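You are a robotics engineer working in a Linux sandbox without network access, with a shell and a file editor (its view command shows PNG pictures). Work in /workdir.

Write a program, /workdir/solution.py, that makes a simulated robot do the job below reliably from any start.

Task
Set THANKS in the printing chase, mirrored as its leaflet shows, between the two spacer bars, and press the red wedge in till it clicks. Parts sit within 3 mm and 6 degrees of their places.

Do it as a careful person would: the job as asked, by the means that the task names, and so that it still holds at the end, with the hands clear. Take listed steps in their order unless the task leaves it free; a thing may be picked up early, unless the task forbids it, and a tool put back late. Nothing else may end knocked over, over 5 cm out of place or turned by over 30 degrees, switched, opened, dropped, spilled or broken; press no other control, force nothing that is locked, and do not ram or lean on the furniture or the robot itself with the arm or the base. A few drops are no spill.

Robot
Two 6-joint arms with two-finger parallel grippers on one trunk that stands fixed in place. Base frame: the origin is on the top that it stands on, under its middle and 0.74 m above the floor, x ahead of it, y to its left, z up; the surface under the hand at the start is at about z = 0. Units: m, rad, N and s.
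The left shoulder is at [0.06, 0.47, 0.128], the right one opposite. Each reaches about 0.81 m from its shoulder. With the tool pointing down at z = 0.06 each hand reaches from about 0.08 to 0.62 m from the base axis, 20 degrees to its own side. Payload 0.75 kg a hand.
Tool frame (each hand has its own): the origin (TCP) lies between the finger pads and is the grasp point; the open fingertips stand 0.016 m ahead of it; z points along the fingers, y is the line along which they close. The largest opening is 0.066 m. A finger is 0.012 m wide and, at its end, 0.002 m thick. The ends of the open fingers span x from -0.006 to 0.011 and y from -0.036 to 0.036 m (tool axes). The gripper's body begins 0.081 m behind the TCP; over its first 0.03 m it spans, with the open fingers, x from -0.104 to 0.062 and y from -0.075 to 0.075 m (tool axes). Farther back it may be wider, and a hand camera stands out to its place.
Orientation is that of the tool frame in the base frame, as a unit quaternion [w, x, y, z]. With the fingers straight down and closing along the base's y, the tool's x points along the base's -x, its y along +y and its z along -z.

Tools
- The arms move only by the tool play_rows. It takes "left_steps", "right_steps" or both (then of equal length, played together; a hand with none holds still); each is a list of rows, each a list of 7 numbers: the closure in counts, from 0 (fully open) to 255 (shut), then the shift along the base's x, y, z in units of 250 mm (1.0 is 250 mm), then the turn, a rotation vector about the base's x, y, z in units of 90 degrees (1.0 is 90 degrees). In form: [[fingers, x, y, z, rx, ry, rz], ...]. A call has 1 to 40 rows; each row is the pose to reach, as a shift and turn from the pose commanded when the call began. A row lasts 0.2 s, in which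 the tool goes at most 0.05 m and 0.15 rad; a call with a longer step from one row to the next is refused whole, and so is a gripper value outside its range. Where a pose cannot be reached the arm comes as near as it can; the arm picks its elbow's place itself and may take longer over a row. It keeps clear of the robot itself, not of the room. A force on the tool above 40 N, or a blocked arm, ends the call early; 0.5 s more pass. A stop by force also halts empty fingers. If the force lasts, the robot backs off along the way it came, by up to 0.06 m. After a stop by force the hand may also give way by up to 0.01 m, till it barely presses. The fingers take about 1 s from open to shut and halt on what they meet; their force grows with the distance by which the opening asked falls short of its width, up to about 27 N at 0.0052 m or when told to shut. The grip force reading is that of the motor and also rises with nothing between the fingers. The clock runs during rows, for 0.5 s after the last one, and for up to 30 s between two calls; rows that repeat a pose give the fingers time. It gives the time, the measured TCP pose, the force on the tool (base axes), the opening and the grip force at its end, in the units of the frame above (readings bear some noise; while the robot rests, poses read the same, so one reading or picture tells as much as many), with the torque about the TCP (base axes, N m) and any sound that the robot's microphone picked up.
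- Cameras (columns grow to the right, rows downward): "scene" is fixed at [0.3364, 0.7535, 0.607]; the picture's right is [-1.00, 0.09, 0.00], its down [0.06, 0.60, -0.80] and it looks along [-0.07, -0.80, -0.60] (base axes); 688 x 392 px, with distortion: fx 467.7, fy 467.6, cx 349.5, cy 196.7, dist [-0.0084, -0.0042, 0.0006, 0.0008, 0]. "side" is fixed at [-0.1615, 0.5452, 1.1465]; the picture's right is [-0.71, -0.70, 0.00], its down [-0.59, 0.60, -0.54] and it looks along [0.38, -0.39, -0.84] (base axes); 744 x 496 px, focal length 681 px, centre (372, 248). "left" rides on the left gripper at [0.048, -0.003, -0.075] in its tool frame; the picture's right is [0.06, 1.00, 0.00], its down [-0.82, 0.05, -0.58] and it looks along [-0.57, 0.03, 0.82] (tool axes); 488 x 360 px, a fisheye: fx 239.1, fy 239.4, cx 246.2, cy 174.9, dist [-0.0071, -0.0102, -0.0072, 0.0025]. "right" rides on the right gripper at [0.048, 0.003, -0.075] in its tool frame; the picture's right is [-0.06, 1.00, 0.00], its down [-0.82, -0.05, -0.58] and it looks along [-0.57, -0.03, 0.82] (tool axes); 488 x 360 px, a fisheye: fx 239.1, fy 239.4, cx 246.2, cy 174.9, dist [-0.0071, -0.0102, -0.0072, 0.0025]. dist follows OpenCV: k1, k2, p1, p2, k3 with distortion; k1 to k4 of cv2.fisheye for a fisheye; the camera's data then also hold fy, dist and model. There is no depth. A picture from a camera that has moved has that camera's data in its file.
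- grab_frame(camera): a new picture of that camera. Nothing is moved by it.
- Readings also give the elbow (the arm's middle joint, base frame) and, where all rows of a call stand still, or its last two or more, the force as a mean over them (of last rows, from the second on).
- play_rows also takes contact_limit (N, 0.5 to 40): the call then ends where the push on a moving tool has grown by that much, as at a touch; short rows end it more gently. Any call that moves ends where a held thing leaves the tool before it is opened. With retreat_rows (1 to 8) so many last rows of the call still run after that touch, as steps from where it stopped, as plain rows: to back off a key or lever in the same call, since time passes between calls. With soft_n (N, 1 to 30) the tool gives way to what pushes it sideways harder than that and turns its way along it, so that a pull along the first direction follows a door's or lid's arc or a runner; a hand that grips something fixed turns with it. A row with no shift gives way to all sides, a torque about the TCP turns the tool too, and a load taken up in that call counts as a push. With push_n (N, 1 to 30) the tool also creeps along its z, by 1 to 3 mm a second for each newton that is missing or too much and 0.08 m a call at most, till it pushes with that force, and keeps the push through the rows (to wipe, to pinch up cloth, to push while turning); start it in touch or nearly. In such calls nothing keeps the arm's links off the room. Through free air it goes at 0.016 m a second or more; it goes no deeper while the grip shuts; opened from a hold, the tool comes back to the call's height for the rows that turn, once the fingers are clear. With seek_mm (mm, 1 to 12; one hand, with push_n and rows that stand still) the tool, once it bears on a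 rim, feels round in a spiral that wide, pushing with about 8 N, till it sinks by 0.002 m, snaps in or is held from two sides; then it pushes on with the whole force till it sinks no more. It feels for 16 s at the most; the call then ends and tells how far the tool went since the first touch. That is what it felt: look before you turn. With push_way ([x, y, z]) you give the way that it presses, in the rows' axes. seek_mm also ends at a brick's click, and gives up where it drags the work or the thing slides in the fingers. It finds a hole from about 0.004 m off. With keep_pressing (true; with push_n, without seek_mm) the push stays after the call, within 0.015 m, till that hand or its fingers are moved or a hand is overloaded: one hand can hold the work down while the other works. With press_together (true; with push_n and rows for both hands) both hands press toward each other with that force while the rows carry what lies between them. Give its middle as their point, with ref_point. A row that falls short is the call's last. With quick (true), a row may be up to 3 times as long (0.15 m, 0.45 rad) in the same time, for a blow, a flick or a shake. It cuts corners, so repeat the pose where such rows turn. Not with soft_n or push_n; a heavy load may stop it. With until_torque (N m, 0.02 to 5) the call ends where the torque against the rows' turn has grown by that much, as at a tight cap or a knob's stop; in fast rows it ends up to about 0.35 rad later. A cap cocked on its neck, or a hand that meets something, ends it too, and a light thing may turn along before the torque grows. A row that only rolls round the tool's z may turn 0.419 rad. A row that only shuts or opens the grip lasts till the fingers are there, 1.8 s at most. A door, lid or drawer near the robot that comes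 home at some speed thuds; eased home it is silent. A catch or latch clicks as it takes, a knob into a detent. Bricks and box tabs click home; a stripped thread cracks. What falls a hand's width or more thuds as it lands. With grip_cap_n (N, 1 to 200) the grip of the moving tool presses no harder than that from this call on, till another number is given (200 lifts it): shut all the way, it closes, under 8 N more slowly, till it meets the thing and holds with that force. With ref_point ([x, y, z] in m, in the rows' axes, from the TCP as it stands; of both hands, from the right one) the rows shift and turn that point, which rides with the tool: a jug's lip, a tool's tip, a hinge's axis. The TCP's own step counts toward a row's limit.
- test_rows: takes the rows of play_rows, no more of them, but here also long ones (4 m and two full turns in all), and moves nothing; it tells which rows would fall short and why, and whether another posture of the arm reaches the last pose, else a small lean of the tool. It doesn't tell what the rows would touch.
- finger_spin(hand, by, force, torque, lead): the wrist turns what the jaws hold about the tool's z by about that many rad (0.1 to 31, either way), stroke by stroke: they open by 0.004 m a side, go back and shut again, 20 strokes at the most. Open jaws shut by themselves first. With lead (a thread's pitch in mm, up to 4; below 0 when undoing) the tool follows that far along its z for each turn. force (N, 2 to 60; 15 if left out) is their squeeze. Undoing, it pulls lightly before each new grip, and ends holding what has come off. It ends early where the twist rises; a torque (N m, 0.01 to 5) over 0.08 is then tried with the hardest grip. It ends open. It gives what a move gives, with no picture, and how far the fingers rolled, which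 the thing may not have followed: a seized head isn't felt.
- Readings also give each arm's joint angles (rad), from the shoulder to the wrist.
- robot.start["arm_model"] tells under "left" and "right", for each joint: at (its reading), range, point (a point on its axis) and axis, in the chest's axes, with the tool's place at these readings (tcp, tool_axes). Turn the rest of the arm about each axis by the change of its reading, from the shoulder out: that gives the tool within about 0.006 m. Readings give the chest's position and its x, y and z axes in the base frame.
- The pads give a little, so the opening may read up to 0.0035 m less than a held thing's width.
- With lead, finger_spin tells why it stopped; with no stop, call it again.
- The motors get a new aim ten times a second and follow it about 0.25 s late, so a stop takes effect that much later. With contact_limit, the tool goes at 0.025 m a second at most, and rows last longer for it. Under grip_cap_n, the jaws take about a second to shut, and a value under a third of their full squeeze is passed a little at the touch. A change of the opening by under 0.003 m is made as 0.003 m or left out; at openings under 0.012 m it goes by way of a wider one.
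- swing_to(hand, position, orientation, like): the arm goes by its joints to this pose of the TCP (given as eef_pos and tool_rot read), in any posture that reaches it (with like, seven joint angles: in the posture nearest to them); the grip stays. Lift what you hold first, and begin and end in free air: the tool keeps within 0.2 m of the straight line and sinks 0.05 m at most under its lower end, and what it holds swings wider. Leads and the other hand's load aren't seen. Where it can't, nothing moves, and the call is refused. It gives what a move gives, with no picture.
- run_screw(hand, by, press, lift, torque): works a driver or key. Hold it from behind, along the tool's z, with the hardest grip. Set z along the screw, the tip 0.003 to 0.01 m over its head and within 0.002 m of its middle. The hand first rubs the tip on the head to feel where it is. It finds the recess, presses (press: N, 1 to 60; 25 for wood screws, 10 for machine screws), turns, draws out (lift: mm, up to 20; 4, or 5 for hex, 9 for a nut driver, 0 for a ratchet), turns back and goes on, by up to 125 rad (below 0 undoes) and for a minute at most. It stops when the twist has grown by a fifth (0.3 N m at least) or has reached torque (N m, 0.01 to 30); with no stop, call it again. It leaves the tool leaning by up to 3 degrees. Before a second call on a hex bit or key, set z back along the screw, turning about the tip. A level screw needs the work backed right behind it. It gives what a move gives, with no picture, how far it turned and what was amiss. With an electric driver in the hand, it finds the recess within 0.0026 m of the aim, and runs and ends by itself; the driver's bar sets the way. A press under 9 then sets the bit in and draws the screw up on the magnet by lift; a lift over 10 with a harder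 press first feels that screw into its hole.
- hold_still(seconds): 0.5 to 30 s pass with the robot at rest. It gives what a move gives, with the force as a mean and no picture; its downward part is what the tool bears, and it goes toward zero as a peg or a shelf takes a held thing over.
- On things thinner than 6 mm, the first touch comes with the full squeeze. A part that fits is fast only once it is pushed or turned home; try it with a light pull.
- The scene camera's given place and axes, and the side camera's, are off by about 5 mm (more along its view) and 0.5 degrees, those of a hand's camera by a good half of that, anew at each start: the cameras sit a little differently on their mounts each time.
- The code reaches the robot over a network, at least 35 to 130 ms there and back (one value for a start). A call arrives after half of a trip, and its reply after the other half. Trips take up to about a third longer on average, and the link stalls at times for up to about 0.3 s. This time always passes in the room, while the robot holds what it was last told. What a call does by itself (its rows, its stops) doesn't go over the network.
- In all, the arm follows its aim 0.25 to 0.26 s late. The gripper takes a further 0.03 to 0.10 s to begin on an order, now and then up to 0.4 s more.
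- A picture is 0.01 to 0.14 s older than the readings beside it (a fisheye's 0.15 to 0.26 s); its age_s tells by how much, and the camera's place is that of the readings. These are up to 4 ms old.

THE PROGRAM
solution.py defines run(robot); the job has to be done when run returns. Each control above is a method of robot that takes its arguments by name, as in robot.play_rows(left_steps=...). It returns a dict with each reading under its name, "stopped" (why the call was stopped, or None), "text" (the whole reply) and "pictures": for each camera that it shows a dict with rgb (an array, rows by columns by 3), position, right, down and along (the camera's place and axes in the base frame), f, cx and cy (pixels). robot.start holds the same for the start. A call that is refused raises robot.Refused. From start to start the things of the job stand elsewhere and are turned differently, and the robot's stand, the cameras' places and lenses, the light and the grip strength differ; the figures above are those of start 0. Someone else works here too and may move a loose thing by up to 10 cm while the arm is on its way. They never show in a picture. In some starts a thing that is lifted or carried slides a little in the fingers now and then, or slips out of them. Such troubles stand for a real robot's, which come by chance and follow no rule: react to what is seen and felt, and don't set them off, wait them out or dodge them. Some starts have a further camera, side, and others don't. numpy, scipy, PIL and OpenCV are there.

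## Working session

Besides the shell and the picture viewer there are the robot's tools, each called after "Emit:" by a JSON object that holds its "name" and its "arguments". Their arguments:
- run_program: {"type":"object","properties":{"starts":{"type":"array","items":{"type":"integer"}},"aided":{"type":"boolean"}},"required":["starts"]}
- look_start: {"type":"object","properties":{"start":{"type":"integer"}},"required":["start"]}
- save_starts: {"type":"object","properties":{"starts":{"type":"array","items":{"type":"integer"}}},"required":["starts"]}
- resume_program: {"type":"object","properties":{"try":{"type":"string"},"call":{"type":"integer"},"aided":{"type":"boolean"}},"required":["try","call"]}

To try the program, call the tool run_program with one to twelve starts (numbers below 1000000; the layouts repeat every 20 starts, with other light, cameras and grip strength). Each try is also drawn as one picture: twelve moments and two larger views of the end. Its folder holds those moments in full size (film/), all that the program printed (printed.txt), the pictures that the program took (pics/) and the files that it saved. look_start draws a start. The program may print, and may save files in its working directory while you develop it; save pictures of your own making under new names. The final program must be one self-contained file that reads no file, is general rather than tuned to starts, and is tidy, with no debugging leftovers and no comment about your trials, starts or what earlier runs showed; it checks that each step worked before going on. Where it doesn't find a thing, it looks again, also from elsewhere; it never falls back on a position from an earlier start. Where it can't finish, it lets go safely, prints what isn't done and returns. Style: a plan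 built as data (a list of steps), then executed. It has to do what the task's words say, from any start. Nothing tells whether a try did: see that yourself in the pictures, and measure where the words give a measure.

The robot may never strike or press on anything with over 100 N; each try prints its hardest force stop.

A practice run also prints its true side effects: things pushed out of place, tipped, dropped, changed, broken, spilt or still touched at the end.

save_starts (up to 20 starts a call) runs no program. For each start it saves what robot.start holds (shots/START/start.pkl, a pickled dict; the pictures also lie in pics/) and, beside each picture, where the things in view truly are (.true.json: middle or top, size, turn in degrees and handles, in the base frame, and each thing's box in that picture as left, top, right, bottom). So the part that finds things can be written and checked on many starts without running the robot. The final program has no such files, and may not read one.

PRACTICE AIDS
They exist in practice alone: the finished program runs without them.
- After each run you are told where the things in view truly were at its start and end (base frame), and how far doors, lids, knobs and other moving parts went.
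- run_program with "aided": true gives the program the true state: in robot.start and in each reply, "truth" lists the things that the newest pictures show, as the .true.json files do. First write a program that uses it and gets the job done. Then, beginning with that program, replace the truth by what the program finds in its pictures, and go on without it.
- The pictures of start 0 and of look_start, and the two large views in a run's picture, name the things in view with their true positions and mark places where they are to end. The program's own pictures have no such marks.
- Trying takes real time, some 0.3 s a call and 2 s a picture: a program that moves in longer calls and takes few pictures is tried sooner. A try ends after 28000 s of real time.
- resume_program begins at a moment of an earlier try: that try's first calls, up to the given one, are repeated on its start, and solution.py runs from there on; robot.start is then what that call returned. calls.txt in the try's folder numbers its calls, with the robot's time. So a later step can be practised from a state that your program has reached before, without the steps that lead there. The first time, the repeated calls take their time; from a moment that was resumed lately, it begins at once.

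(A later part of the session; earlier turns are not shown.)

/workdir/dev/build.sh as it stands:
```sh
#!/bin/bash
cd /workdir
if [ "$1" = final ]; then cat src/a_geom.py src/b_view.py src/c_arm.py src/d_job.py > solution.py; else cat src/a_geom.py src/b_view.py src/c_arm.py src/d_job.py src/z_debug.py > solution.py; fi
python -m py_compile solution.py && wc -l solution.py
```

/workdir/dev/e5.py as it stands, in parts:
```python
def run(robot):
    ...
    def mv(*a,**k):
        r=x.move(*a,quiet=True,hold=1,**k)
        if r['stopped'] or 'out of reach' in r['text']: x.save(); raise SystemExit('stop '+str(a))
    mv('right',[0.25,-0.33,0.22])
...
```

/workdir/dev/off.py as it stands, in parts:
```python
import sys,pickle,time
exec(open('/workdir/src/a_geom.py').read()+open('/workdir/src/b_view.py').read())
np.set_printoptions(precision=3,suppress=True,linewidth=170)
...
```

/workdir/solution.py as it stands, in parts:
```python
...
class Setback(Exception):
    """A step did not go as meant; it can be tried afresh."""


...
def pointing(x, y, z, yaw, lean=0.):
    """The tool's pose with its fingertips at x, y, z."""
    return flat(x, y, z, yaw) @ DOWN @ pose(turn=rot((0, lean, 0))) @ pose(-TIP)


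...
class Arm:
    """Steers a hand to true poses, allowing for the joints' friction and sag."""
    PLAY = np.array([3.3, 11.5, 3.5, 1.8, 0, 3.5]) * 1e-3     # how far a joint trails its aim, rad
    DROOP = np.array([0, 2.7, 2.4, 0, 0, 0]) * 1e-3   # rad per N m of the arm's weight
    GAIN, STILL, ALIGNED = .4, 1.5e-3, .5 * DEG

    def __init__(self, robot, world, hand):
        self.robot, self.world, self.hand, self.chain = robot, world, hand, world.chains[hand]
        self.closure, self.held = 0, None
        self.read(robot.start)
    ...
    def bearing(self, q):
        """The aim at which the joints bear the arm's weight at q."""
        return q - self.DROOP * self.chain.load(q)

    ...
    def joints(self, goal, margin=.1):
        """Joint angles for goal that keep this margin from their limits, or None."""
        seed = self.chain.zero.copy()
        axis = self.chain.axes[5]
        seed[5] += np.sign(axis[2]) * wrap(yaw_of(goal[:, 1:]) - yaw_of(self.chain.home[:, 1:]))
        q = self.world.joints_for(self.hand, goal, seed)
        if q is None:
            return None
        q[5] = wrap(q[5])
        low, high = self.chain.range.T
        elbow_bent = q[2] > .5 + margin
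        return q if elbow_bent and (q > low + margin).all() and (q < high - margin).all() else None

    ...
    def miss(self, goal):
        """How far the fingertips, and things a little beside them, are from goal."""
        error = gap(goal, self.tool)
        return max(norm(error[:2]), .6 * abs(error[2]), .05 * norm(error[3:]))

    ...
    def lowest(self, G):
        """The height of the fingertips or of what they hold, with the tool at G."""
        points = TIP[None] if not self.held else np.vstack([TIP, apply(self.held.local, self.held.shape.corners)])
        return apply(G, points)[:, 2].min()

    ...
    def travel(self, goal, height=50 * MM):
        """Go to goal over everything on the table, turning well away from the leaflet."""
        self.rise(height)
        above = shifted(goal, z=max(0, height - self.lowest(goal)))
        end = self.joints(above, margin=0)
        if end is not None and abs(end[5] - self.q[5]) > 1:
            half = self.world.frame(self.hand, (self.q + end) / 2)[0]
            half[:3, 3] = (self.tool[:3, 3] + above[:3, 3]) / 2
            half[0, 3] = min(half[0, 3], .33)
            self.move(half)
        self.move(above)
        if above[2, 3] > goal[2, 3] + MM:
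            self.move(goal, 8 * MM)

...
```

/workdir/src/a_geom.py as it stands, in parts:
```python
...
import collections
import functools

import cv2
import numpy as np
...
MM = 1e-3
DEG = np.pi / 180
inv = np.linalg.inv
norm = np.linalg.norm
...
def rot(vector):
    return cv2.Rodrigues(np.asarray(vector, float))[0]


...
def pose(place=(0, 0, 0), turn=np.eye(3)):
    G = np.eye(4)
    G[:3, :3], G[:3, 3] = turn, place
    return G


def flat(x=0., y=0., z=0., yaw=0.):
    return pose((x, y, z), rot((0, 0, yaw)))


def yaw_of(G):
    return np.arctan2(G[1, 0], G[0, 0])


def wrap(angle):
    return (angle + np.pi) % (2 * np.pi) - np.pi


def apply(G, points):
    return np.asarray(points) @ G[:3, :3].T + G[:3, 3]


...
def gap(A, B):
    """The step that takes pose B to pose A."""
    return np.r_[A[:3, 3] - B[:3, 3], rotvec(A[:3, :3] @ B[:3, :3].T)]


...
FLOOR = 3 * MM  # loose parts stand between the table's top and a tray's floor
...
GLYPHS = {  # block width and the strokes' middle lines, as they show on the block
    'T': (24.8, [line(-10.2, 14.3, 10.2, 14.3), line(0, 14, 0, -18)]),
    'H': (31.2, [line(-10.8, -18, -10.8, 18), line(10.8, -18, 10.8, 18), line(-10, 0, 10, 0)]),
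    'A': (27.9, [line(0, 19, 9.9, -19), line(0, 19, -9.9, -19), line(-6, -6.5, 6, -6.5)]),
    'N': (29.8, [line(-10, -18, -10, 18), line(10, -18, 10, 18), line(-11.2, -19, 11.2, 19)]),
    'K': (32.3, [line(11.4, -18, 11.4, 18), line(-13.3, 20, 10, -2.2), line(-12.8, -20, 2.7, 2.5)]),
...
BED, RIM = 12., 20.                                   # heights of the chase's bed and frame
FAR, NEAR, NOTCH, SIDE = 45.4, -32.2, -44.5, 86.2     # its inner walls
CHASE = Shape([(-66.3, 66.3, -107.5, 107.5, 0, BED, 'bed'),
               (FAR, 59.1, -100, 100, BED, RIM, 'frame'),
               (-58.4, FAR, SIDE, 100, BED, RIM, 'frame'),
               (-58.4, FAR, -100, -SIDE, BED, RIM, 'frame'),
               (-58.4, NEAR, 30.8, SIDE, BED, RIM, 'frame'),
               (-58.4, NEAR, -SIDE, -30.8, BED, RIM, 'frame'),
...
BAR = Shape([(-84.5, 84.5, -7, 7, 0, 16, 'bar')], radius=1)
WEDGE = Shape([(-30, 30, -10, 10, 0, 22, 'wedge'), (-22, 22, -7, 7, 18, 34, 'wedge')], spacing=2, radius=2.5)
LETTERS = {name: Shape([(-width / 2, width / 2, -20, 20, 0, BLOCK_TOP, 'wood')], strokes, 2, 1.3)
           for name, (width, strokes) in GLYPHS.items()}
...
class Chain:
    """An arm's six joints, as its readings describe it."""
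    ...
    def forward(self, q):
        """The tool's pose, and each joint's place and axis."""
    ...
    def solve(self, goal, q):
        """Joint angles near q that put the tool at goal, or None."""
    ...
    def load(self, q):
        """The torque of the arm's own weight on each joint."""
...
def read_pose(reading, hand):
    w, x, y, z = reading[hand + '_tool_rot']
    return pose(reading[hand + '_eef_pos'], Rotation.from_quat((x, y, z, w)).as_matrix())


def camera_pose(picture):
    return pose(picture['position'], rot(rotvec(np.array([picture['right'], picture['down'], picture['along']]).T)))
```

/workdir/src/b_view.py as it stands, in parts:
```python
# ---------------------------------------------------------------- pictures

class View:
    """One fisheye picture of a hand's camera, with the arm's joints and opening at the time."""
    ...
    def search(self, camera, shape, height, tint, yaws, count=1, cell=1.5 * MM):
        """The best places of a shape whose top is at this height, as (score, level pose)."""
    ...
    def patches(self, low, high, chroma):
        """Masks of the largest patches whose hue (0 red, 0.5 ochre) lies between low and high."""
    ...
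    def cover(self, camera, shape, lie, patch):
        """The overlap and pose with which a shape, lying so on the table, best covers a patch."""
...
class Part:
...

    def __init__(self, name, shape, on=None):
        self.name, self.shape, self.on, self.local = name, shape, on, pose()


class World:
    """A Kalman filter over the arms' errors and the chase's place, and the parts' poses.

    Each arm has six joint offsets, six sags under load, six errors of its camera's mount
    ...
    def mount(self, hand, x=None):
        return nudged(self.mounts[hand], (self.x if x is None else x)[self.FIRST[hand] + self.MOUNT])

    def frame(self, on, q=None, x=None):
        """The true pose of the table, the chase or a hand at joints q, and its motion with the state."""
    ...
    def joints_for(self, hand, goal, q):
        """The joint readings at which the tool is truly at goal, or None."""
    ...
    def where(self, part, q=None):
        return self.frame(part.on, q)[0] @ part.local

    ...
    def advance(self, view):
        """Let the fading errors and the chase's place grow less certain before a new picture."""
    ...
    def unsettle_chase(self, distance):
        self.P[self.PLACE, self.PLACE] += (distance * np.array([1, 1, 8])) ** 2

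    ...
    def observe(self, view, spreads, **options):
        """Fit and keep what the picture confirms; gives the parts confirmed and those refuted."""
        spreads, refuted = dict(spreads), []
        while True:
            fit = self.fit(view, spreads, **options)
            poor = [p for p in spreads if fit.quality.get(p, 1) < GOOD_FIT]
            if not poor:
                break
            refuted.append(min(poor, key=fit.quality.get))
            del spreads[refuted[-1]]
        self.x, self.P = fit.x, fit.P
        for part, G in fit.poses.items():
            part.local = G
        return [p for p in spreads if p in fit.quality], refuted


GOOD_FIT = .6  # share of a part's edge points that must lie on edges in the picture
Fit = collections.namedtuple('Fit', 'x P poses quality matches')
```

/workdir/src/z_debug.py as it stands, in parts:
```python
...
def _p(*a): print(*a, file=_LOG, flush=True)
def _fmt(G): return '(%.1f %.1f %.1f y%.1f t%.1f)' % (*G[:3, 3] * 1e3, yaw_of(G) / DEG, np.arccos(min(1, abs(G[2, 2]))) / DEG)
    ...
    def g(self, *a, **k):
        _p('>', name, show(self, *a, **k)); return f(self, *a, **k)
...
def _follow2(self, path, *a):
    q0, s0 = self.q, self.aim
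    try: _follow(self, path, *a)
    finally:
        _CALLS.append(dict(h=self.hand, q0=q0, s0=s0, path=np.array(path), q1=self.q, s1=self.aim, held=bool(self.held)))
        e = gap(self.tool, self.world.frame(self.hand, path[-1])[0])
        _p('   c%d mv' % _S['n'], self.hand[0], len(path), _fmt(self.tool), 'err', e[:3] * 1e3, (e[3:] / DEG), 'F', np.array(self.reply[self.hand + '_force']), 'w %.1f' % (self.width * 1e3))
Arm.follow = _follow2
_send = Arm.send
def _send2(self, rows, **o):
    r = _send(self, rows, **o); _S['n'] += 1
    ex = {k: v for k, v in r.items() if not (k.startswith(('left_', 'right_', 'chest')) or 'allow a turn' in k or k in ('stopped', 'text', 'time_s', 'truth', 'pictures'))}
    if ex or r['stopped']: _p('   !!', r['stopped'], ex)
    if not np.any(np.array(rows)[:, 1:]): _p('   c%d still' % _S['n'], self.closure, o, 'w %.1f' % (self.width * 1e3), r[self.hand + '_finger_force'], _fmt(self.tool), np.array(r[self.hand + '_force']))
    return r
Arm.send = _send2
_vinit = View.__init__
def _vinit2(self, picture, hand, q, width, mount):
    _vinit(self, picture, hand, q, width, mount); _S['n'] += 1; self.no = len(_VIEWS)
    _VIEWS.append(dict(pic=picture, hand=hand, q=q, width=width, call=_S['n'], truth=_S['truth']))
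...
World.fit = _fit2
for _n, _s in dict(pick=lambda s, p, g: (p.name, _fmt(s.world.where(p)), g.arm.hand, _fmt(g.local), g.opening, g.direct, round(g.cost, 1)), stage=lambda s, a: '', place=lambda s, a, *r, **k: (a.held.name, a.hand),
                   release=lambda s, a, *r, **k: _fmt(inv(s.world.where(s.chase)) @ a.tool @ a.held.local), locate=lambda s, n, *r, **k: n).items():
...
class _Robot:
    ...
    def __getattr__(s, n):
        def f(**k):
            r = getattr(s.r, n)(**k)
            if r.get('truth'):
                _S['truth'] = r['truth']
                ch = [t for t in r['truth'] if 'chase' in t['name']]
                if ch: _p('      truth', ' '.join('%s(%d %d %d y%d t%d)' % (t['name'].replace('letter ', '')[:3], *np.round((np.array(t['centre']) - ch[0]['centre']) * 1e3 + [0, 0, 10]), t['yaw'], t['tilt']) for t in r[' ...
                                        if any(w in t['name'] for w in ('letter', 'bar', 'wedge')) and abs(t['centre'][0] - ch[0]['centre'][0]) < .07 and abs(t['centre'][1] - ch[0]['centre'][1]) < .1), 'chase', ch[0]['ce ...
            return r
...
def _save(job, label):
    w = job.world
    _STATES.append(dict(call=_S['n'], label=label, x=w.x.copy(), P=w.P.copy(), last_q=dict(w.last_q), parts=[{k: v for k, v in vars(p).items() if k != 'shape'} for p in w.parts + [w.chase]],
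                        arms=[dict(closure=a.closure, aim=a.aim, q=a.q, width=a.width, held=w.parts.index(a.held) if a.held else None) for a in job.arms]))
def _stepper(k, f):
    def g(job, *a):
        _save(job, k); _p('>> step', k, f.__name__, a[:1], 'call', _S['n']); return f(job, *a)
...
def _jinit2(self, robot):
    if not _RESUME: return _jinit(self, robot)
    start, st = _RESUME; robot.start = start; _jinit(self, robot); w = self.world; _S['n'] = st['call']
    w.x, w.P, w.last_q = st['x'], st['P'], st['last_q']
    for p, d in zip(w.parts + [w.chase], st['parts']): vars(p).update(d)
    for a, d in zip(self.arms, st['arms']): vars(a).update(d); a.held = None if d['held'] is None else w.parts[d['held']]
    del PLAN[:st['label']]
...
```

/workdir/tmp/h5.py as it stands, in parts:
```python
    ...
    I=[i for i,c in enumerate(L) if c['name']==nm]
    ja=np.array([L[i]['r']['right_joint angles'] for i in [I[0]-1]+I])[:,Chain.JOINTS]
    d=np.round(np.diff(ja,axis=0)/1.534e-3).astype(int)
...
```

```bash
cd /workdir; cp -r src src_v1; cat > src/c_arm.py <<'E'
# ---------------------------------------------------------------- moving an arm

class Setback(Exception):
    """A step did not go as meant; it can be tried afresh."""


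DOWN = pose(turn=np.diag([-1., 1, -1]))   # the tool pointing down, closing along y
TIP = np.array([3.6, 0, 16]) * MM         # the middle of the fingertips, in the tool's axes
OPEN = 66 * MM
CLEAR = 46 * MM                           # a height above everything that lies about


def pointing(x, y, z, yaw, lean=0.):
    """The tool's pose with its fingertips at x, y, z."""
    return flat(x, y, z, yaw) @ DOWN @ pose(turn=rot((0, lean, 0))) @ pose(-TIP)


def shifted(G, x=0., y=0., z=0.):
    return pose((x, y, z)) @ G


def backed(G, distance):
    return G @ pose((0, 0, -distance))


class Arm:
    """Steers a hand to true poses, allowing for the joints' friction and sag."""
    PLAY = np.array([3.3, 11.5, 3.5, 1.8, 0, 3.5]) * 1e-3   # how far a joint trails its aim, rad
    DROOP = np.array([0, 2.7, 2.4, 0, 0, 0]) * 1e-3         # rad per N m of the arm's weight
    ROW_UNITS = np.repeat([.25, np.pi / 2], 3)

    def __init__(self, robot, world, hand):
        self.robot, self.world, self.hand, self.chain = robot, world, hand, world.chains[hand]
        self.side = 1 if hand == 'left' else -1
        self.closure, self.held, self.held_width, self.heard = 0, None, 0., []
        self.read(robot.start)
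        self.aim = self.bearing(self.q)

    def bearing(self, q):
        """The aim at which the joints bear the arm's weight at q."""
        return q - self.DROOP * self.chain.load(q)

    def read(self, reply):
        angles = np.array(reply[self.hand + '_joint angles'])[Chain.JOINTS]
        q = self.chain.solve(read_pose(reply, self.hand), angles)
        self.q = angles if q is None else q
        self.width, self.force = reply[self.hand + '_width'], np.array(reply[self.hand + '_force'])

    @property
    def tool(self):
        return self.world.frame(self.hand, self.q)[0]

    def look(self):
        picture = self.robot.grab_frame(camera=self.hand)['pictures'][self.hand]
        q = self.chain.solve(camera_pose(picture) @ inv(self.world.mounts[self.hand]), self.q)
        self.q = self.q if q is None else q
        view = View(picture, self.hand, self.q, self.width, self.world.mount(self.hand))
        self.world.advance(view)
        return view

    def joints(self, goal, margin=.1):
        """Joint angles for goal that keep this margin from their limits, or None."""
        seed = self.chain.zero.copy()
        seed[5] += np.sign(self.chain.axes[5, 2]) * wrap(yaw_of(goal[:, 1:]) - yaw_of(self.chain.home[:, 1:]))
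        q = self.world.joints_for(self.hand, goal, seed)
        if q is None:
            return None
        q[5] = wrap(q[5])
        low, high = self.chain.range.T
        elbow_bent = q[2] > .5 + margin
        return q if elbow_bent and (q > low + margin).all() and (q < high - margin).all() else None

    def path(self, start, goal, pace):
        """Joint poses along the straight line from joints start to goal, easing in and out."""
        end = self.joints(goal, margin=0)
        if end is None:
            raise Setback(f"a place is out of the {self.hand} arm's reach")
        origin = self.world.frame(self.hand, start)[0]
        step, path = gap(goal, origin), []
        n = int(max(norm(step[:3]) / pace, norm(step[3:]) / .065, np.abs(end - start).sum() / .14)) + 1
        for t in (1 - np.cos(np.pi * np.arange(1, n + 1) / n)) / 2:
            between = start + t * (end - start)
            turn = self.world.frame(self.hand, between)[0][:3, :3]
            q = self.world.joints_for(self.hand, pose(origin[:3, 3] + t * step[:3], turn), between)
            path.append(between if q is None else q)
        return np.array(path)

    def rows(self, aims):
        origin = self.chain.forward(self.aim)[0]
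        steps = [gap(self.chain.forward(aim)[0], origin) / self.ROW_UNITS for aim in aims]
        return {self.hand + '_steps': [[self.closure, *step.tolist()] for step in steps]}

    def reaches(self, goal):
        """Whether the arm gets to goal without meeting the robot itself."""
        if self.joints(goal) is None or self.joints(backed(goal, .04)) is None:
            return False
        path = self.path(self.q, backed(goal, .04), .05)
        aims = [*path[::len(path) // 12 + 1], path[-1], self.joints(goal)]
        return 'fall short' not in self.robot.test_rows(**self.rows(aims))['text']

    def send(self, aims, **options):
        """Play these joint aims as rows; a call that ends early or loses the load is a setback."""
        try:
            reply = self.robot.play_rows(**self.rows(aims), **options)
        except self.robot.Refused as refusal:
            self.aim = self.bearing(self.q)
            raise Setback(f'a move was refused: {refusal}')
        self.read(reply)
        self.heard.append(reply.get('heard', ''))
        fault = reply['stopped'] or ('out of reach' in reply['text'] and 'out of reach')
        self.aim = self.bearing(self.q) if fault or options else aims[-1]
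        if self.held and self.width < self.held_width - 4 * MM:
            part, self.held = self.held, None
            part.lose(self.tool @ part.local)
            raise Setback(f'{part.name} slipped out of the {self.hand} hand')
        if fault and not options:
            raise Setback(f'the {self.hand} arm stopped: {fault}')

    def follow(self, path, touching):
        """Play joint poses, each aimed ahead by the joints' play, and learn from what is left over."""
        anchor, lead, aims = self.q, self.aim - self.bearing(self.q), []
        start, gain = self.q, .7 if norm(path[-1] - self.q) > .15 else .4
        for q in path:
            moving = np.abs(q - anchor) > 1.5e-3
            lead, anchor = np.where(moving, self.PLAY * np.sign(q - anchor), lead), np.where(moving, q, anchor)
            if not aims:
                aims.append(self.bearing(start) + lead)
            aims.append(self.bearing(q) + lead)
        self.send(aims + aims[-1:])
        if not touching and self.force[2] < 5.5:
            found = self.aim - self.bearing(self.q)
            expected = np.where(anchor != start, lead, np.clip(found, -self.PLAY, self.PLAY))
            self.aim = self.aim + gain * np.clip(expected - found, -.03, .03)

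    def move(self, goal, pace=25 * MM, touching=False):
        path = self.path(self.q, goal, pace)
        for leg in np.array_split(path, len(path) // 26 + 1):
            self.follow(leg, touching)

    def miss(self, goal):
        """How far the fingertips, and things a little beside them, are from goal."""
        error = gap(goal, self.tool)
        return max(norm(error[:2]), .6 * abs(error[2]), .05 * norm(error[3:]))

    def settle(self, goal, within, tries, pace=5 * MM, touching=False):
        for _ in range(tries):
            if self.miss(goal) > within:
                aligned = norm(gap(goal, self.tool)[3:]) < .5 * DEG
                self.move(pose(goal[:3, 3], self.tool[:3, :3]) if aligned else goal, pace, touching)

    def grip(self, width):
        self.closure = int(np.clip(round(255 * (1 - width / OPEN)), 0, 255))
        self.send([self.aim] * 2)

    def press(self, force, **options):
        self.send([self.aim] * 10, push_n=force, **options)

    def lowest(self, G):
        """The height of the fingertips or of what they hold, with the tool at G."""
        points = [TIP, *apply(self.held.local, self.held.shape.corners)] if self.held else [TIP]
        return apply(G, points)[:, 2].min()

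    def rise(self, height=CLEAR):
        goal = shifted(self.tool, z=height - self.lowest(self.tool))
        for _ in range(3):
            if self.lowest(self.tool) < height - 4 * MM:
                self.move(goal, 8 * MM)

    def travel(self, goal, height=CLEAR):
        """Go to goal over everything on the table, turning well away from the leaflet."""
        self.rise(height)
        above = shifted(goal, z=max(0, height - self.lowest(goal)))
        end = self.joints(above, margin=0)
        if end is not None and np.abs(end - self.q)[3:].max() > 1:
            half = self.world.frame(self.hand, (self.q + end) / 2)[0]
            half[:3, 3] = (self.tool[:3, 3] + above[:3, 3]) / 2
            half[0, 3] = np.clip(half[0, 3], .22, .33)
            self.move(shifted(half, z=max(0, height - self.lowest(half))))
        self.move(above)
        if above[2, 3] > goal[2, 3] + MM:
            self.move(goal, 8 * MM)

    def park(self):
        spot = pointing(.25, .34 * self.side, .17, -self.side * np.pi / 2)
        if norm(self.tool[:3, 3] - spot[:3, 3]) > 20 * MM:
            self.travel(spot, .09)


E
cat > src/d_job.py <<'E'
# ---------------------------------------------------------------- choosing grips

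SYMMETRIC = ('H', 'N', 'S', 'bar', 'wedge')
HAND_BODY = np.array([(x, y * side, -81) for x, y in ((-104, 40), (62, 40), (0, 75)) for side in (1, -1)]) * MM
Grip = collections.namedtuple('Grip', 'cost arm local size opening')


def clearance(points, bodies):
    """The least distance of points from bodies; below zero inside one."""
    least = 1.
    for shape, G in bodies:
        beyond = np.abs(apply(inv(G), points)[:, None] - shape.middles) - shape.halves
        least = min(least, (norm(np.maximum(beyond, 0), axis=2) + np.minimum(beyond.max(2), 0)).min())
    return least


@functools.cache
def finger_points(opening):
    return np.array([(x, side * (opening / 2 / MM + out), 16 - up)
                     for up in (0, 4, 8, 13, 19, 26, 36) for x in np.linspace(-1.3 - .36 * up, 8.8 + .2 * up, 4)
                     for out in (0, 2 + .44 * up) for side in (1, -1)]) * MM


def crowding(G, opening, bodies):
    """A cost for how near the hand at G comes to the table, to bodies and to the leaning leaflet."""
    fingers, body = apply(G, finger_points(opening)), apply(G, HAND_BODY)
    room = min(clearance(fingers, bodies), fingers[:, 2].min() - FLOOR)
    leaflet = (body[:, 0] - .47 - .55 * body[:, 2]).max()
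    return (3 * max(0, 2.5 * MM - room) + .2 * max(0, leaflet) + max(0, 40 * MM - body[:, 2].min())) / MM


def holds(part):
    """Ways to grip a part: a cost, the tool's pose in the part's axes and the width gripped."""
    middle, half = part.shape.middles[-1], part.shape.halves[-1]
    depth = (6.5 if part.name == 'bar' else 7.5) * MM
    offsets = {'bar': (36, 45, 0, -36), 'wedge': (0,)}.get(part.name, (0, 4, -4))
    for axis, sign, lean in itertools.product(range(3), (1, -1), np.arange(-180, 180, 15) * DEG):
        closing = sign * np.eye(3)[axis]
        way = rot(closing * lean) @ ((1, 0, 0) if axis == 2 else (0, 0, -1))
        across = np.cross(closing, way)
        tips = middle + way * (depth - (half / (np.abs(way) + 1e-9)).min())
        for k, offset in enumerate(offsets):
            place = tips + offset * MM * (across * (1, 0, 0) if part.name == 'bar' else across)
            if 2 * half[axis] < OPEN - 12 * MM:
                yield .4 * k + (axis != 1), pose(place, np.c_[across, closing, way]) @ pose(-TIP), 2 * half[axis]


def leans(held):
    """The tool's leans that let a part, held so, come to rest; the more upright, the less the cost."""
    for lean in np.arange(-50, 36, 5) * DEG:
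        up = (pointing(0, 0, 0, 0, lean) @ held)[2, :3]
        tilt = np.arccos(min(1, np.abs(up).max()))
        if tilt < 16 * DEG:
            yield 25 * (1 - round(up[2])) + tilt / (8 * DEG) + abs(lean), lean


def rested(shape, G, floor):
    """The pose that a part takes when it is let go at G over a floor."""
    up = G[2, :3]
    face = np.sign(up) * (np.abs(up) == np.abs(up).max())
    G = pose(G[:3, 3], G[:3, :3] @ rot(np.cross(face, up)))
    return shifted(G, z=floor - apply(G, shape.corners)[:, 2].min())


# ---------------------------------------------------------------- the job

# How far a part may be from where it is thought to be: shifts, then turns.
RESTING = np.array([6 * MM, 6 * MM, 2 * MM, .3 * DEG, .3 * DEG, 10 * DEG])
SEATED = np.array([1.5 * MM, 1.5 * MM, .3 * MM, .2 * DEG, .2 * DEG, 2 * DEG])
HELD = np.array([2 * MM, 1.5 * MM, 1.2 * MM, .7 * DEG, .7 * DEG, 1 * DEG])
SLID = np.array([6 * MM, 1.5 * MM, 5 * MM, .7 * DEG, 10 * DEG, 1 * DEG])
FIXED = np.full(6, 1e-6)
WEDGE_LIES = [pose(), pose((0, .017, .01), rot((np.pi / 2, 0, 0)))]


def in_axes(spread, turn):
    """A spread given along outer axes, along those of a part that is turned so."""
    return np.sqrt(spread.reshape(2, 3) ** 2 @ turn[:3, :3] ** 2).ravel()


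class Job:
    def __init__(self, robot):
        self.world = World(robot.start)
        self.arms = {hand: Arm(robot, self.world, hand) for hand in ('left', 'right')}
        self.chase = self.world.chase

    def use(self, arm):
        for other in self.arms.values():
            if other is not arm:
                other.park()
        return arm

    def bodies(self, but=None):
        return [(p.shape, self.world.where(p)) for p in self.world.parts + [self.chase]
                if p is not but and p.on in ('table', 'chase')]

    def holder(self):
        return next((arm for arm in self.arms.values() if arm.held), None)

    # -- seeing

    def spot_chase(self, view):
        world, camera = self.world, self.world.camera(view)[0]
        yaws = np.round(world.x[world.PLACE[2]] / (5 * DEG) + np.arange(-4, 5)) * 5 * DEG
        hits = [view.search(camera, CHASE, z, (.33, .33, .33), yaws, cell=2 * MM)[0] for z in (.005, .02, .035)]
        seed = max(hits, key=lambda hit: hit[0])[1]
        was, self.chase.on = self.chase.on, 'chase'
        if self.chase in world.observe(view, {self.chase: FIXED}, reaches=WIDE, seed=seed, fingers=True):
            return True
        self.chase.on = was
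        return False

    def find_chase(self, arm):
        middle = arm.side * self.world.x[self.world.PLACE[1]]
        for x, y in ((.33, .04), (.33, .1), (.33, -.02), (.25, 0)):
            arm.travel(pointing(x, arm.side * max(0, middle + y), .13, 0), .1)
            view = arm.look()
            self.world.observe(view, {}, reaches=(16, *WIDE), fingers=True)
            if self.spot_chase(view):
                return
        raise Setback('the chase was not found')

    def calibrate(self, hand):
        """Learn an arm's errors from pictures of its fingers and of the chase."""
        arm, world = self.use(self.arms[hand]), self.world
        self.find_chase(arm)
        x, y = world.x[world.PLACE[:2]]
        for dx, dy, z, yaw in ((0, .03, .09, -45), (0, .05, .08, -90), (0, .03, .09, -170),
                               (0, .2, .12, -90), (-.12, .03, .07, -90), (0, .08, .05, -90)):
            arm.travel(pointing(max(.21, x + dx), arm.side * max(.02, arm.side * y + dy), z, arm.side * yaw * DEG))
            world.observe(arm.look(), {self.chase: FIXED}, reaches=WIDE, fingers=True)

    def survey(self, view):
        """Find the loose parts in a picture."""
        world, camera, hits = self.world, self.world.camera(view)[0], []
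        for name, shape in LETTERS.items():
            yaws = np.arange(-180, 0 if name in SYMMETRIC else 180, 10) * DEG
            hits += [(score - .68, shape, G) for score, G in view.search(camera, shape, FLOOR + .023, (.6, .4, -1), yaws)]
        yaws = np.arange(-90, 90, 4) * DEG
        hits += [(score - .6, BAR, G) for score, G in view.search(camera, BAR, FLOOR + .016, (1, 0, -1), yaws, 2)]
        for patch in view.patches(-.2, .15, 25):
            score, G = max((view.cover(camera, WEDGE, lie, patch) for lie in WEDGE_LIES), key=lambda hit: hit[0])
            hits.append((score - .7, WEDGE, G))
        before, spreads = {p: (p.on, p.local) for p in world.parts}, {}
        for merit, shape, G in sorted(hits, key=lambda hit: -hit[0]):
            free = [p for p in world.parts if p.shape is shape and p.on in ('table', None) and p not in spreads]
            taken = [(p.shape, world.where(p)) for p in world.parts if p in spreads or p.on == 'chase']
            near = G[0, 3] < .5 and norm(G[:2, 3] - camera[:2, 3]) < .25
            if merit > 0 and free and near and clearance(apply(G, [shape.corners.mean(0)]), taken) > 2 * MM:
                part = min(free, key=lambda p: norm(p.local[:2, 3] - G[:2, 3]) if p.on else 15 * MM)
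                part.on, part.local, spreads[part] = 'table', G, in_axes(RESTING, G)
        seen = world.observe(view, spreads, reaches=(10, 6, 4, 3))
        for part in spreads:
            if part not in seen:
                part.on, part.local = before[part]

    def look_at(self, x, y):
        arm = self.use(self.arms['left' if y > 0 else 'right'])
        arm.travel(pointing(np.clip(x, .22, .37), arm.side * max(.03, abs(y)), .15, -arm.side * np.pi / 2))
        arm.grip(OPEN)
        self.survey(arm.look())

    def look_over(self, spots):
        """Look at these spots, given as x, and y from the chase."""
        for x, y in spots:
            self.look_at(x, y + self.world.x[self.world.PLACE[1]])

    def locate(self, name):
        """The loose part of this name nearest to the chase, looked for where need be."""
        parts, middle = [p for p in self.world.parts if p.name == name], self.world.x[self.world.PLACE[1]]
        spots = [(x, y + middle) for x, y in SPOTS]
        for part in parts:
            if part.on is None and part.local[0, 3] > 0:
                spots = sorted([part.local[:2, 3], *spots], key=lambda spot: norm(spot - part.local[:2, 3]))
        while not any(p.on == 'table' for p in parts):
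            if not spots:
                raise Setback(f'{name} was not found')
            self.look_at(*spots.pop(0))
        return min((p for p in parts if p.on == 'table'), key=lambda p: abs(p.local[1, 3] - middle))

    def refit(self, arm, part):
        """Measure a resting part again from close by."""
        view, before = arm.look(), part.local
        part.local = rested(part.shape, part.local, FLOOR)
        if part not in self.world.observe(view, {part: in_axes(RESTING, part.local)}, reaches=WIDE):
            part.lose(before)
            self.survey(view)
        if part.on is None or norm(gap(part.local, before) * np.repeat([1, .04], 3)) > 15 * MM:
            raise Setback(f'{part.name} is not where it was')

    def trace_slide(self, view, part):
        """Take up a new pose of a held part if the picture clearly speaks for it."""
        world, before = self.world, part.local
        best = world.fit(view, {part: in_axes(HELD, before)}).quality.get(part, 0) + .08, before
        for x, z, pitch in ((0, 0, 0), (0, 4, 0), (5, 2, 0), (-5, 2, 0), (0, 2, 12), (0, 2, -12)):
            if best[0] < .95:
                part.local = pose(TIP + np.array([x, 0, z]) * MM, rot((0, pitch * DEG, 0))) @ pose(-TIP) @ before
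                fit = world.fit(view, {part: in_axes(SLID, before)}, reaches=WIDE)
                best = max(best, (fit.quality.get(part, 0), fit.poses[part]), key=lambda hit: hit[0])
        part.local = best[1] if best[0] > GOOD_FIT else before

    def watch(self, arm):
        """Measure the chase, what is in it and what the hand holds; gives what was seen."""
        view = arm.look()
        spreads = {p: SEATED for p in self.world.parts if p.on == 'chase'} | {self.chase: FIXED}
        if arm.held:
            self.trace_slide(view, arm.held)
            spreads[arm.held] = in_axes(HELD, arm.held.local)
        return self.world.observe(view, spreads)

    # -- handling

    def slot_for(self, arm, part, held, place):
        """A pose in the chase at place to which this arm can bring a part held so, or None."""
        chase, options = self.world.where(self.chase), []
        for yaw in (-90,) if part.name in LETTERS else (-90, 90):
            slot = flat(place[0] * MM, place[1] * MM, BED * MM, yaw * DEG)
            if held[2, 2] < -np.cos(12 * DEG) and abs(held[1, 1]) > .9:
                q = arm.joints(shifted(chase @ slot @ inv(held), z=.04), margin=.12)
                options += [] if q is None else [(abs(q[5]), slot)]
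        return min(options, key=lambda option: option[0])[1] if options else None

    def choose_grip(self, part, place):
        G, others, options = part.local, self.bodies(but=part), []
        for cost, local, size in holds(part):
            goal = G @ local
            if goal[2, 2] > -.6:
                continue
            tightness, opening = min((crowding(goal, size + spare, others) + .5 * k, size + spare)
                                     for k, spare in enumerate((12 * MM, 7 * MM)))
            aside = 5 + min(leans(inv(local)), default=(99,))[0]
            for arm in self.arms.values():
                q = arm.joints(goal) if tightness < 40 else None
                if q is not None:
                    direct = self.slot_for(arm, part, inv(local), place) is not None
                    total = cost + tightness + .3 * abs(q[5]) + 3 * (1 + goal[2, 2]) + aside * (not direct)
                    options.append(Grip(total + 2 * part.failures[arm.hand], arm, local, size, opening))
        for grip in sorted(options, key=lambda grip: grip.cost):
            if self.use(grip.arm).reaches(G @ grip.local):
                return grip
        part.lose(G)
        raise Setback(f'{part.name} is out of reach')

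    def pick(self, part, grip):
        arm = grip.arm
        arm.rise()
        arm.grip(OPEN)
        arm.travel(backed(part.local @ grip.local, .04))
        self.refit(arm, part)
        arm.grip(grip.opening)
        arm.settle(backed(part.local @ grip.local, 15 * MM), 1.5 * MM, 3, 8 * MM)
        self.refit(arm, part)
        goal = part.local @ grip.local
        arm.settle(backed(goal, 14 * MM), 1.2 * MM, 3)
        arm.settle(goal, .9 * MM, 4)
        if arm.miss(goal) < 3 * MM:
            arm.grip(0)
        if not -4.5 * MM < arm.width - grip.size < 2 * MM:
            arm.grip(grip.opening)
            part.lose(part.local)
            part.failures[arm.hand] += 1
            raise Setback(f'{part.name} was missed')
        arm.held, arm.held_width = part, arm.width
        part.on, part.local = arm.hand, inv(arm.tool) @ part.local
        arm.rise()

    def release(self, arm, on, spare):
        part, arm.held = arm.held, None
        G = inv(self.world.frame(on)[0]) @ arm.tool @ part.local
        part.on, part.local = on, rested(part.shape, G, BED * MM if on == 'chase' else FLOOR)
        arm.grip(arm.width + spare)
        arm.rise(50 * MM)
        arm.grip(OPEN)

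    def set_down(self, arm):
        """Set the held part, as upright as may be, on the bare table where both hands reach."""
        part, others, options = arm.held, self.bodies(), []
        middle, corners = self.world.x[self.world.PLACE[1]], apply(part.local, part.shape.corners)
        rim = apply(part.local, part.shape.points[::5])
        for (cost, lean), yaw in itertools.product(leans(part.local), np.arange(4) * np.pi / 2):
            turned = pointing(0, 0, 0, yaw, lean)
            heading = (turned @ part.local)[1, 0]
            cost += 2 * (1 + (heading if part.name in LETTERS else -abs(heading)))
            for x, y in itertools.product((.22, .19), np.arange(-.06, .07, .02)):
                G = shifted(turned, *(np.array([x, y]) - apply(turned, corners).mean(0)[:2]), MM - arm.lowest(turned))
                beside_trays = np.abs(apply(G, corners)[:, 1] - middle).max() - .12
                total = (cost + 10 * abs(y) + 20 * (.22 - x) + 300 * max(0, beside_trays) * (x > .2)
                         + 300 * max(0, .025 - clearance(apply(G, rim), others)) + crowding(G, OPEN, ()))
                options.append((total, G))
        for _, G in sorted(options, key=lambda option: option[0]):
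            if arm.reaches(G):
                break
        else:
            raise Setback(f'there is no room to set {part.name} down')
        arm.travel(shifted(G, z=CLEAR))
        self.watch(arm)
        arm.settle(shifted(G, z=MM - arm.lowest(G)), MM, 2, 8 * MM)
        self.release(arm, 'table', 8 * MM)

    def fetch(self, name, place):
        """Get the part into a hand that can bring it to place; gives that arm and the slot."""
        for _ in range(5):
            if not self.holder():
                part = self.locate(name)
                self.pick(part, self.choose_grip(part, place))
            arm = self.holder()
            slot = self.slot_for(arm, arm.held, arm.held.local, place) if arm.held.name == name else None
            if slot is not None:
                return arm, slot
            self.set_down(arm)
        raise Setback(f'{name} could not be taken the right way')

    def insert(self, arm, slot, way):
        """Lead the held part into the chase by these offsets from its slot."""
        part, world = arm.held, self.world
        dither = (0, 0, 1, -1)[part.failures['entry'] % 4]

        def goal(x, y, z):
            return world.where(self.chase) @ shifted(slot, x * MM, y * MM, z * MM) @ inv(part.local)

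        arm.travel(goal(*way[0][1:3], CLEAR / MM - BED))
        if self.chase not in self.watch(arm):
            world.unsettle_chase(50 * MM)
            self.find_chase(arm)
            raise Setback('the chase is not where it was')
        for kind, x, y, z in way:
            if kind == 'look':
                arm.settle(goal(x, y, z), 1.2 * MM, 3)
                self.watch(arm)
            elif kind == 'aim':
                arm.settle(goal(x, y + dither, z), .6 * MM, 6)
            elif kind == 'push':
                arm.settle(goal(x, y, z), .6 * MM, 2, 3 * MM, touching=True)
                world.unsettle_chase(MM)
            else:
                arm.settle(goal(x, y + dither, z), 1.5 * MM, 2, 3 * MM, touching=True)
                self.watch(arm)
            bottom = apply(arm.tool @ part.local, part.shape.corners[::2])[:, 2].max() / MM
            if bottom > (RIM - 1.2 if kind == 'enter' else BED + z + 6):
                part.failures['entry'] += 1
                raise Setback(f'{part.name} did not go in')

    # -- the steps

    def set_part(self, name, place, way):
        arm, slot = self.fetch(name, place)
        part = arm.held
        self.insert(arm, slot, way)
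        self.release(arm, 'chase', 5 * MM)
        self.watch(arm)

    def lock(self, place, way):
        arm, slot = self.fetch('wedge', place)
        self.insert(arm, slot, way)
        arm.heard.clear()
        arm.press(25, seek_mm=3)
        if not any(arm.heard):
            raise Setback('the wedge did not click')
        self.watch(arm)
        self.release(arm, 'chase', 8 * MM)
        self.watch(arm)

    def withdraw(self):
        for arm in self.arms.values():
            arm.park()


# ---------------------------------------------------------------- the plan

WORD = 'SKNAHT'  # from the robot's left to its right
SPOTS = [(.33, .2), (.33, .28), (.35, -.2), (.35, -.28), (.22, .1), (.22, -.1), (.2, .26), (.37, .12),
         (.37, -.1), (.2, -.26), (.33, .38), (.33, -.38)]


def letter_place(name):
    before = WORD[:WORD.index(name)]
    return FAR - 34, SIDE - sum(GLYPHS[other][0] for other in before) - GLYPHS[name][0] / 2


# Ways into the chase: what is done at each offset (mm) from a part's place.
FAR_BAR = [('look', -5, 0, 12), ('aim', -5, 0, 11), ('enter', -5, 0, 2), ('push', 0, 0, 2)]
BESIDE = [('look', -4, -4, 11), ('push', -4, -4, 4), ('push', 0, 0, 4)]
LAST = [('look', -4, -4, 11), ('push', -4, 0, 11), ('aim', -4, -.7, 11), ('enter', -4, -.7, 3.5), ('push', 0, -.7, 4)]
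NEAR_BAR = [('look', -7.6, 0, 12), ('aim', -7.6, 0, 11), ('enter', -7.6, 0, 3)]
LOCKING = [('look', -10, 0, 11), ('push', .5, 0, 11), ('look', 0, 0, 11), ('aim', -.5, 0, 10.5)]

PLAN = [
    (Job.calibrate, 'left'),
    (Job.look_over, SPOTS[:2]),
    (Job.calibrate, 'right'),
    (Job.look_over, SPOTS[2:4]),
    (Job.set_part, 'bar', (FAR - 7, 0), FAR_BAR),
    *[(Job.set_part, name, letter_place(name), LAST if name == WORD[-1] else BESIDE) for name in WORD],
    (Job.set_part, 'bar', (FAR - 61, 0), NEAR_BAR),
    (Job.lock, (FAR - 78, 0), LOCKING),
    (Job.withdraw,),
]


def run(robot):
    job = Job(robot)
    for action, *arguments in PLAN:
        for attempt in range(6):
            try:
                action(job, *arguments)
                break
            except Setback as setback:
                print(setback)
        else:
            return
E
python - <<'E'
import re
s=open('/workdir/src/b_view.py').read()
s=s.replace('''        self.name, self.shape, self.on, self.local = name, shape, on, pose()
''','''        self.name, self.shape, self.on, self.local = name, shape, on, pose()
        self.failures = collections.Counter()

    def lose(self, last_pose):
        self.on, self.local = None, last_pose
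''')
s=s.replace('''        """Fit and keep what the picture confirms; gives the parts confirmed and those refuted."""
        spreads, refuted = dict(spreads), []
''','''        """Fit, and keep what the picture confirms; gives the parts confirmed."""
        spreads = dict(spreads)
''')
s=s.replace('''            refuted.append(min(poor, key=fit.quality.get))
            del spreads[refuted[-1]]
''','''            del spreads[min(poor, key=fit.quality.get)]
''')
s=s.replace("return [p for p in spreads if p in fit.quality], refuted","return [p for p in spreads if p in fit.quality]")
s=s.replace("Fit = collections","WIDE = (12, 8, 5, 3, 3)  # how far to search for edges in each round of a fit, in pixels\nFit = collections")
s=s.replace("def __init__(self, name, shape, on=None):\n        self.name, self.shape, self.on, self.local = name, shape, on, pose()","def __init__(self, name, shape):\n        self.name, self.shape, self.on, self.local = name, shape, None, pose()")
open('/workdir/src/b_view.py','w').write(s)
s=open('/workdir/src/a_geom.py').read()
s=s.replace("import functools\n","import functools\nimport itertools\n")
open('/workdir/src/a_geom.py','w').write(s)
s=open('/workdir/src/z_debug.py').read()
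a=s.index("_send = Arm.send"); b=s.index("_vinit = View")
s=s[:a]+'''_send = Arm.send
def _send2(self, aims, **o):
    try: _send(self, aims, **o)
    finally:
        if np.ptp(np.array(aims), axis=0).max() == 0: _p('   c%d still' % _S['n'], self.closure, o, 'w %.1f' % (self.width * 1e3), _fmt(self.tool), self.force)
Arm.send = _send2
_sinit = Setback.__init__
def _sinit2(self, *a): _sinit(self, *a); _p('!! SETBACK', *a)
Setback.__init__ = _sinit2
'''+s[b:]
s=s.replace("np.array(self.reply[self.hand + '_force']), 'w","self.force, 'w")
s=s.replace("_vinit(self, picture, hand, q, width, mount); _S['n'] += 1;","_vinit(self, picture, hand, q, width, mount);")
s=s.replace("g.opening, g.direct, round(g.cost, 1)), stage=lambda s, a: '', place=","round(float(g.opening), 3), round(float(g.cost), 1)), set_down=lambda s, a: '', insert=")
s=s.replace("_fmt(s.world.where(p)), g.arm","_fmt(p.local), g.arm")
s=s.replace('''            r = getattr(s.r, n)(**k)
''','''            r = getattr(s.r, n)(**k); _S['n'] += 1
            ex = {k: v for k, v in r.items() if not (k.startswith(('left_', 'right_', 'chest', 'every row')) or 'allow a turn' in k or k in ('stopped', 'text', 'time_s', 'truth', 'pictures'))}
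            if n != 'grab_frame' and (ex or r['stopped']): _p('   !! c%d' % _S['n'], n, r['stopped'], str(ex)[:300])
''')
s=s.replace("for a in job.arms]","for a in job.arms.values()]").replace("zip(self.arms, st","zip(self.arms.values(), st").replace("width=a.width,","width=a.width, held_width=a.held_width,")
open('/workdir/src/z_debug.py','w').write(s)
E
dev/build.sh; head -5 runs/016_start3/calls.txt | cut -c1-200; grep -c . runs/016_start3/calls.txt; tail -2 runs/016_start3/calls.txt | cut -c1-200;  tail -3 runs/017_start19/calls.txt | cut -c1-200; grep -n "truth" src/z_debug.py | cut -c1-250
```

```text
1293 solution.py
1 5.2 s play_rows
2 9.8 s play_rows
3 12.5 s play_rows
4 12.6 s grab_frame
5 12.7 s grab_frame
324
323 578.7 s play_rows
324 584.5 s play_rows
300 91.0 s test_rows
301 91.1 s test_rows
302 91.2 s test_rows
6:_LOG = open('dbg.txt', 'w'); _CALLS = []; _VIEWS = []; _S = dict(n=0, truth=None)
35:    _VIEWS.append(dict(pic=picture, hand=hand, q=q, width=width, call=_S['n'], truth=_S['truth']))
62:            ex = {k: v for k, v in r.items() if not (k.startswith(('left_', 'right_', 'chest', 'every row')) or 'allow a turn' in k or k in ('stopped', 'text', 'time_s', 'truth', 'pictures'))}
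64:            if r.get('truth'):
65:                _S['truth'] = r['truth']
66:                ch = [t for t in r['truth'] if 'chase' in t['name']]
67:                if ch: _p('      truth', ' '.join('%s(%d %d %d y%d t%d)' % (t['name'].replace('letter ', '')[:3], *np.round((np.array(t['centre']) - ch[0]['centre']) * 1e3 + [0, 0, 10]), t['yaw'], t['tilt']) for t in r['truth']
```

```bash
cd /workdir; python - <<'E'
s=open('/workdir/src/d_job.py').read()
s=s.replace("G, others, options = part.local, self.bodies(but=part), []","G, bodies, options = part.local, self.bodies(), []").replace("crowding(goal, size + spare, others)","crowding(goal, size + spare, bodies)")
s=s.replace("def bodies(self, but=None):","def bodies(self):").replace("if p is not but and p.on in ('table', 'chase')]","if p.on in ('table', 'chase')]")
open('/workdir/src/d_job.py','w').write(s)
E
dev/build.sh
```

```text
1293 solution.py
```

Emit:
{"name": "run_program", "arguments": {"starts": [8,19], "aided": true}}

```text
start 8: the program ran to its end; ended at 804 s after 513 calls; force stops 0; side effects: none; picture: runs/018_start8/film.png
truly, at the start (base frame, m): letter s block middle [0.291, 0.215, 0.016], turned -13.0 degrees; letter k block middle [0.415, 0.103, 0.016], turned 9.0 degrees; letter n block middle [0.405, 0.161, 0.016], turned -91.0 degrees; letter a block middle [0.399, 0.236, 0.016], turned -116.0 degrees; letter h block middle [0.334, 0.16, 0.016], turned -86.0 degrees; letter t block middle [0.264, 0.098, 0.016], turned -87.0 degrees; spacer bar middle [0.344, -0.271, 0.012], turned -2.0 degrees; spacer bar middle [0.342, -0.317, 0.012], turned -2.0 degrees; locking wedge middle [0.354, -0.379, 0.014], turned 178.0 degrees; letter r block middle [0.335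, 0.099, 0.016], turned -93.0 degrees; letter e block middle [0.263, 0.159, 0.016], turned -93.0 degrees; type tray middle [0.334, 0.16, 0.006], turned -89.0 degrees; spacer tray middle [0.342, -0.319, 0.006], turned -92.0 degrees; printing chase middle [0.34, -0.09, 0.01], turned -90.0 degrees; type leaflet middle [0.592, -0.017, 0.133], turned -95.0 degrees; folded cream t-shirt middle [0.305, -0.555, 0.031], turned -89.0 degrees
truly, at the end (base frame, m): letter s block middle [0.351, -0.016, 0.024], turned -90.0 degrees; letter k block middle [0.351, -0.044, 0.024], turned -90.0 degrees; letter n block middle [0.351, -0.075, 0.024], turned -90.0 degrees; letter a block middle [0.351, -0.104, 0.024], turned -90.0 degrees; letter h block middle [0.351, -0.134, 0.024], turned -90.0 degrees; letter t block middle [0.351, -0.162, 0.024], turned -90.0 degrees; spacer bar middle [0.378, -0.089, 0.02], turned 90.0 degrees; spacer bar middle [0.324, -0.089, 0.02], turned 90.0 degrees; locking wedge middle [0.306, -0.09, 0.029], turned -90.0 degrees; spacer tray middle [0.341, -0.325, 0.006], turned -92.0 degrees; letter e block middle [0.263, 0.159, 0.016], turned -93.0 degrees; type tray middle [0.334, 0.161, 0.006], turned -89.0 degrees; folded cream t-shirt middle [0.305, -0.555, 0.031], turned -89.0 degrees; folded cream t-shirt middle [0.315, -0.551, 0.01], turned -91.0 degrees; letter r block middle [0.335, 0.1, 0.016], turned -93.0 degrees; printing chase middle [0.34, -0.09, 0.01], turned -90.0 degrees
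K is not where it was
wedge was missed

start 19: the program ran to its end; ended at 769 s after 455 calls; force stops 0; side effects: none; picture: runs/018_start19/film.png
truly, at the start (base frame, m): letter s block middle [0.34, 0.221, 0.016], turned -92.0 degrees; letter k block middle [0.269, 0.221, 0.016], turned -87.0 degrees; letter n block middle [0.411, 0.16, 0.016], turned -92.0 degrees; letter a block middle [0.411, 0.221, 0.016], turned -88.0 degrees; letter h block middle [0.34, 0.16, 0.016], turned -87.0 degrees; letter t block middle [0.269, 0.099, 0.016], turned -88.0 degrees; spacer bar middle [0.345, -0.283, 0.012], turned -2.0 degrees; spacer bar middle [0.343, -0.329, 0.012], turned -2.0 degrees; locking wedge middle [0.341, -0.377, 0.021], turned -2.0 degrees; letter r block middle [0.34, 0.099, 0.016], turned -94.0 degrees; letter e block middle [0.269, 0.16, 0.016], turned -94.0 degrees; printing chase middle [0.34, -0.09, 0.01], turned -90.0 degrees; type tray middle [0.34, 0.16, 0.006], turned -90.0 degrees; spacer tray middle [0.343, -0.331, 0.006], turned -92.0 degrees; type leaflet middle [0.613, -0.12, 0.133], turned -89.0 degrees
truly, at the end (base frame, m): letter s block middle [0.35, -0.016, 0.024], turned -90.0 degrees; letter k block middle [0.35, -0.044, 0.024], turned -90.0 degrees; letter n block middle [0.35, -0.075, 0.024], turned -90.0 degrees; letter a block middle [0.35, -0.104, 0.024], turned -90.0 degrees; letter h block middle [0.35, -0.134, 0.024], turned -90.0 degrees; letter t block middle [0.35, -0.163, 0.024], turned -90.0 degrees; spacer bar middle [0.377, -0.089, 0.02], turned 90.0 degrees; spacer bar middle [0.323, -0.09, 0.02], turned 90.0 degrees; locking wedge middle [0.305, -0.09, 0.029], turned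 89.0 degrees; spacer tray middle [0.343, -0.331, 0.006], turned -92.0 degrees; letter e block middle [0.269, 0.16, 0.016], turned -94.0 degrees; type tray middle [0.34, 0.16, 0.006], turned -90.0 degrees; folded cream t-shirt middle [0.305, -0.555, 0.031], turned -89.0 degrees; folded cream t-shirt middle [0.315, -0.551, 0.01], turned -91.0 degrees; letter r block middle [0.34, 0.099, 0.016], turned -94.0 degrees; printing chase middle [0.34, -0.09, 0.01], turned -90.0 degrees
the wedge did not click
```

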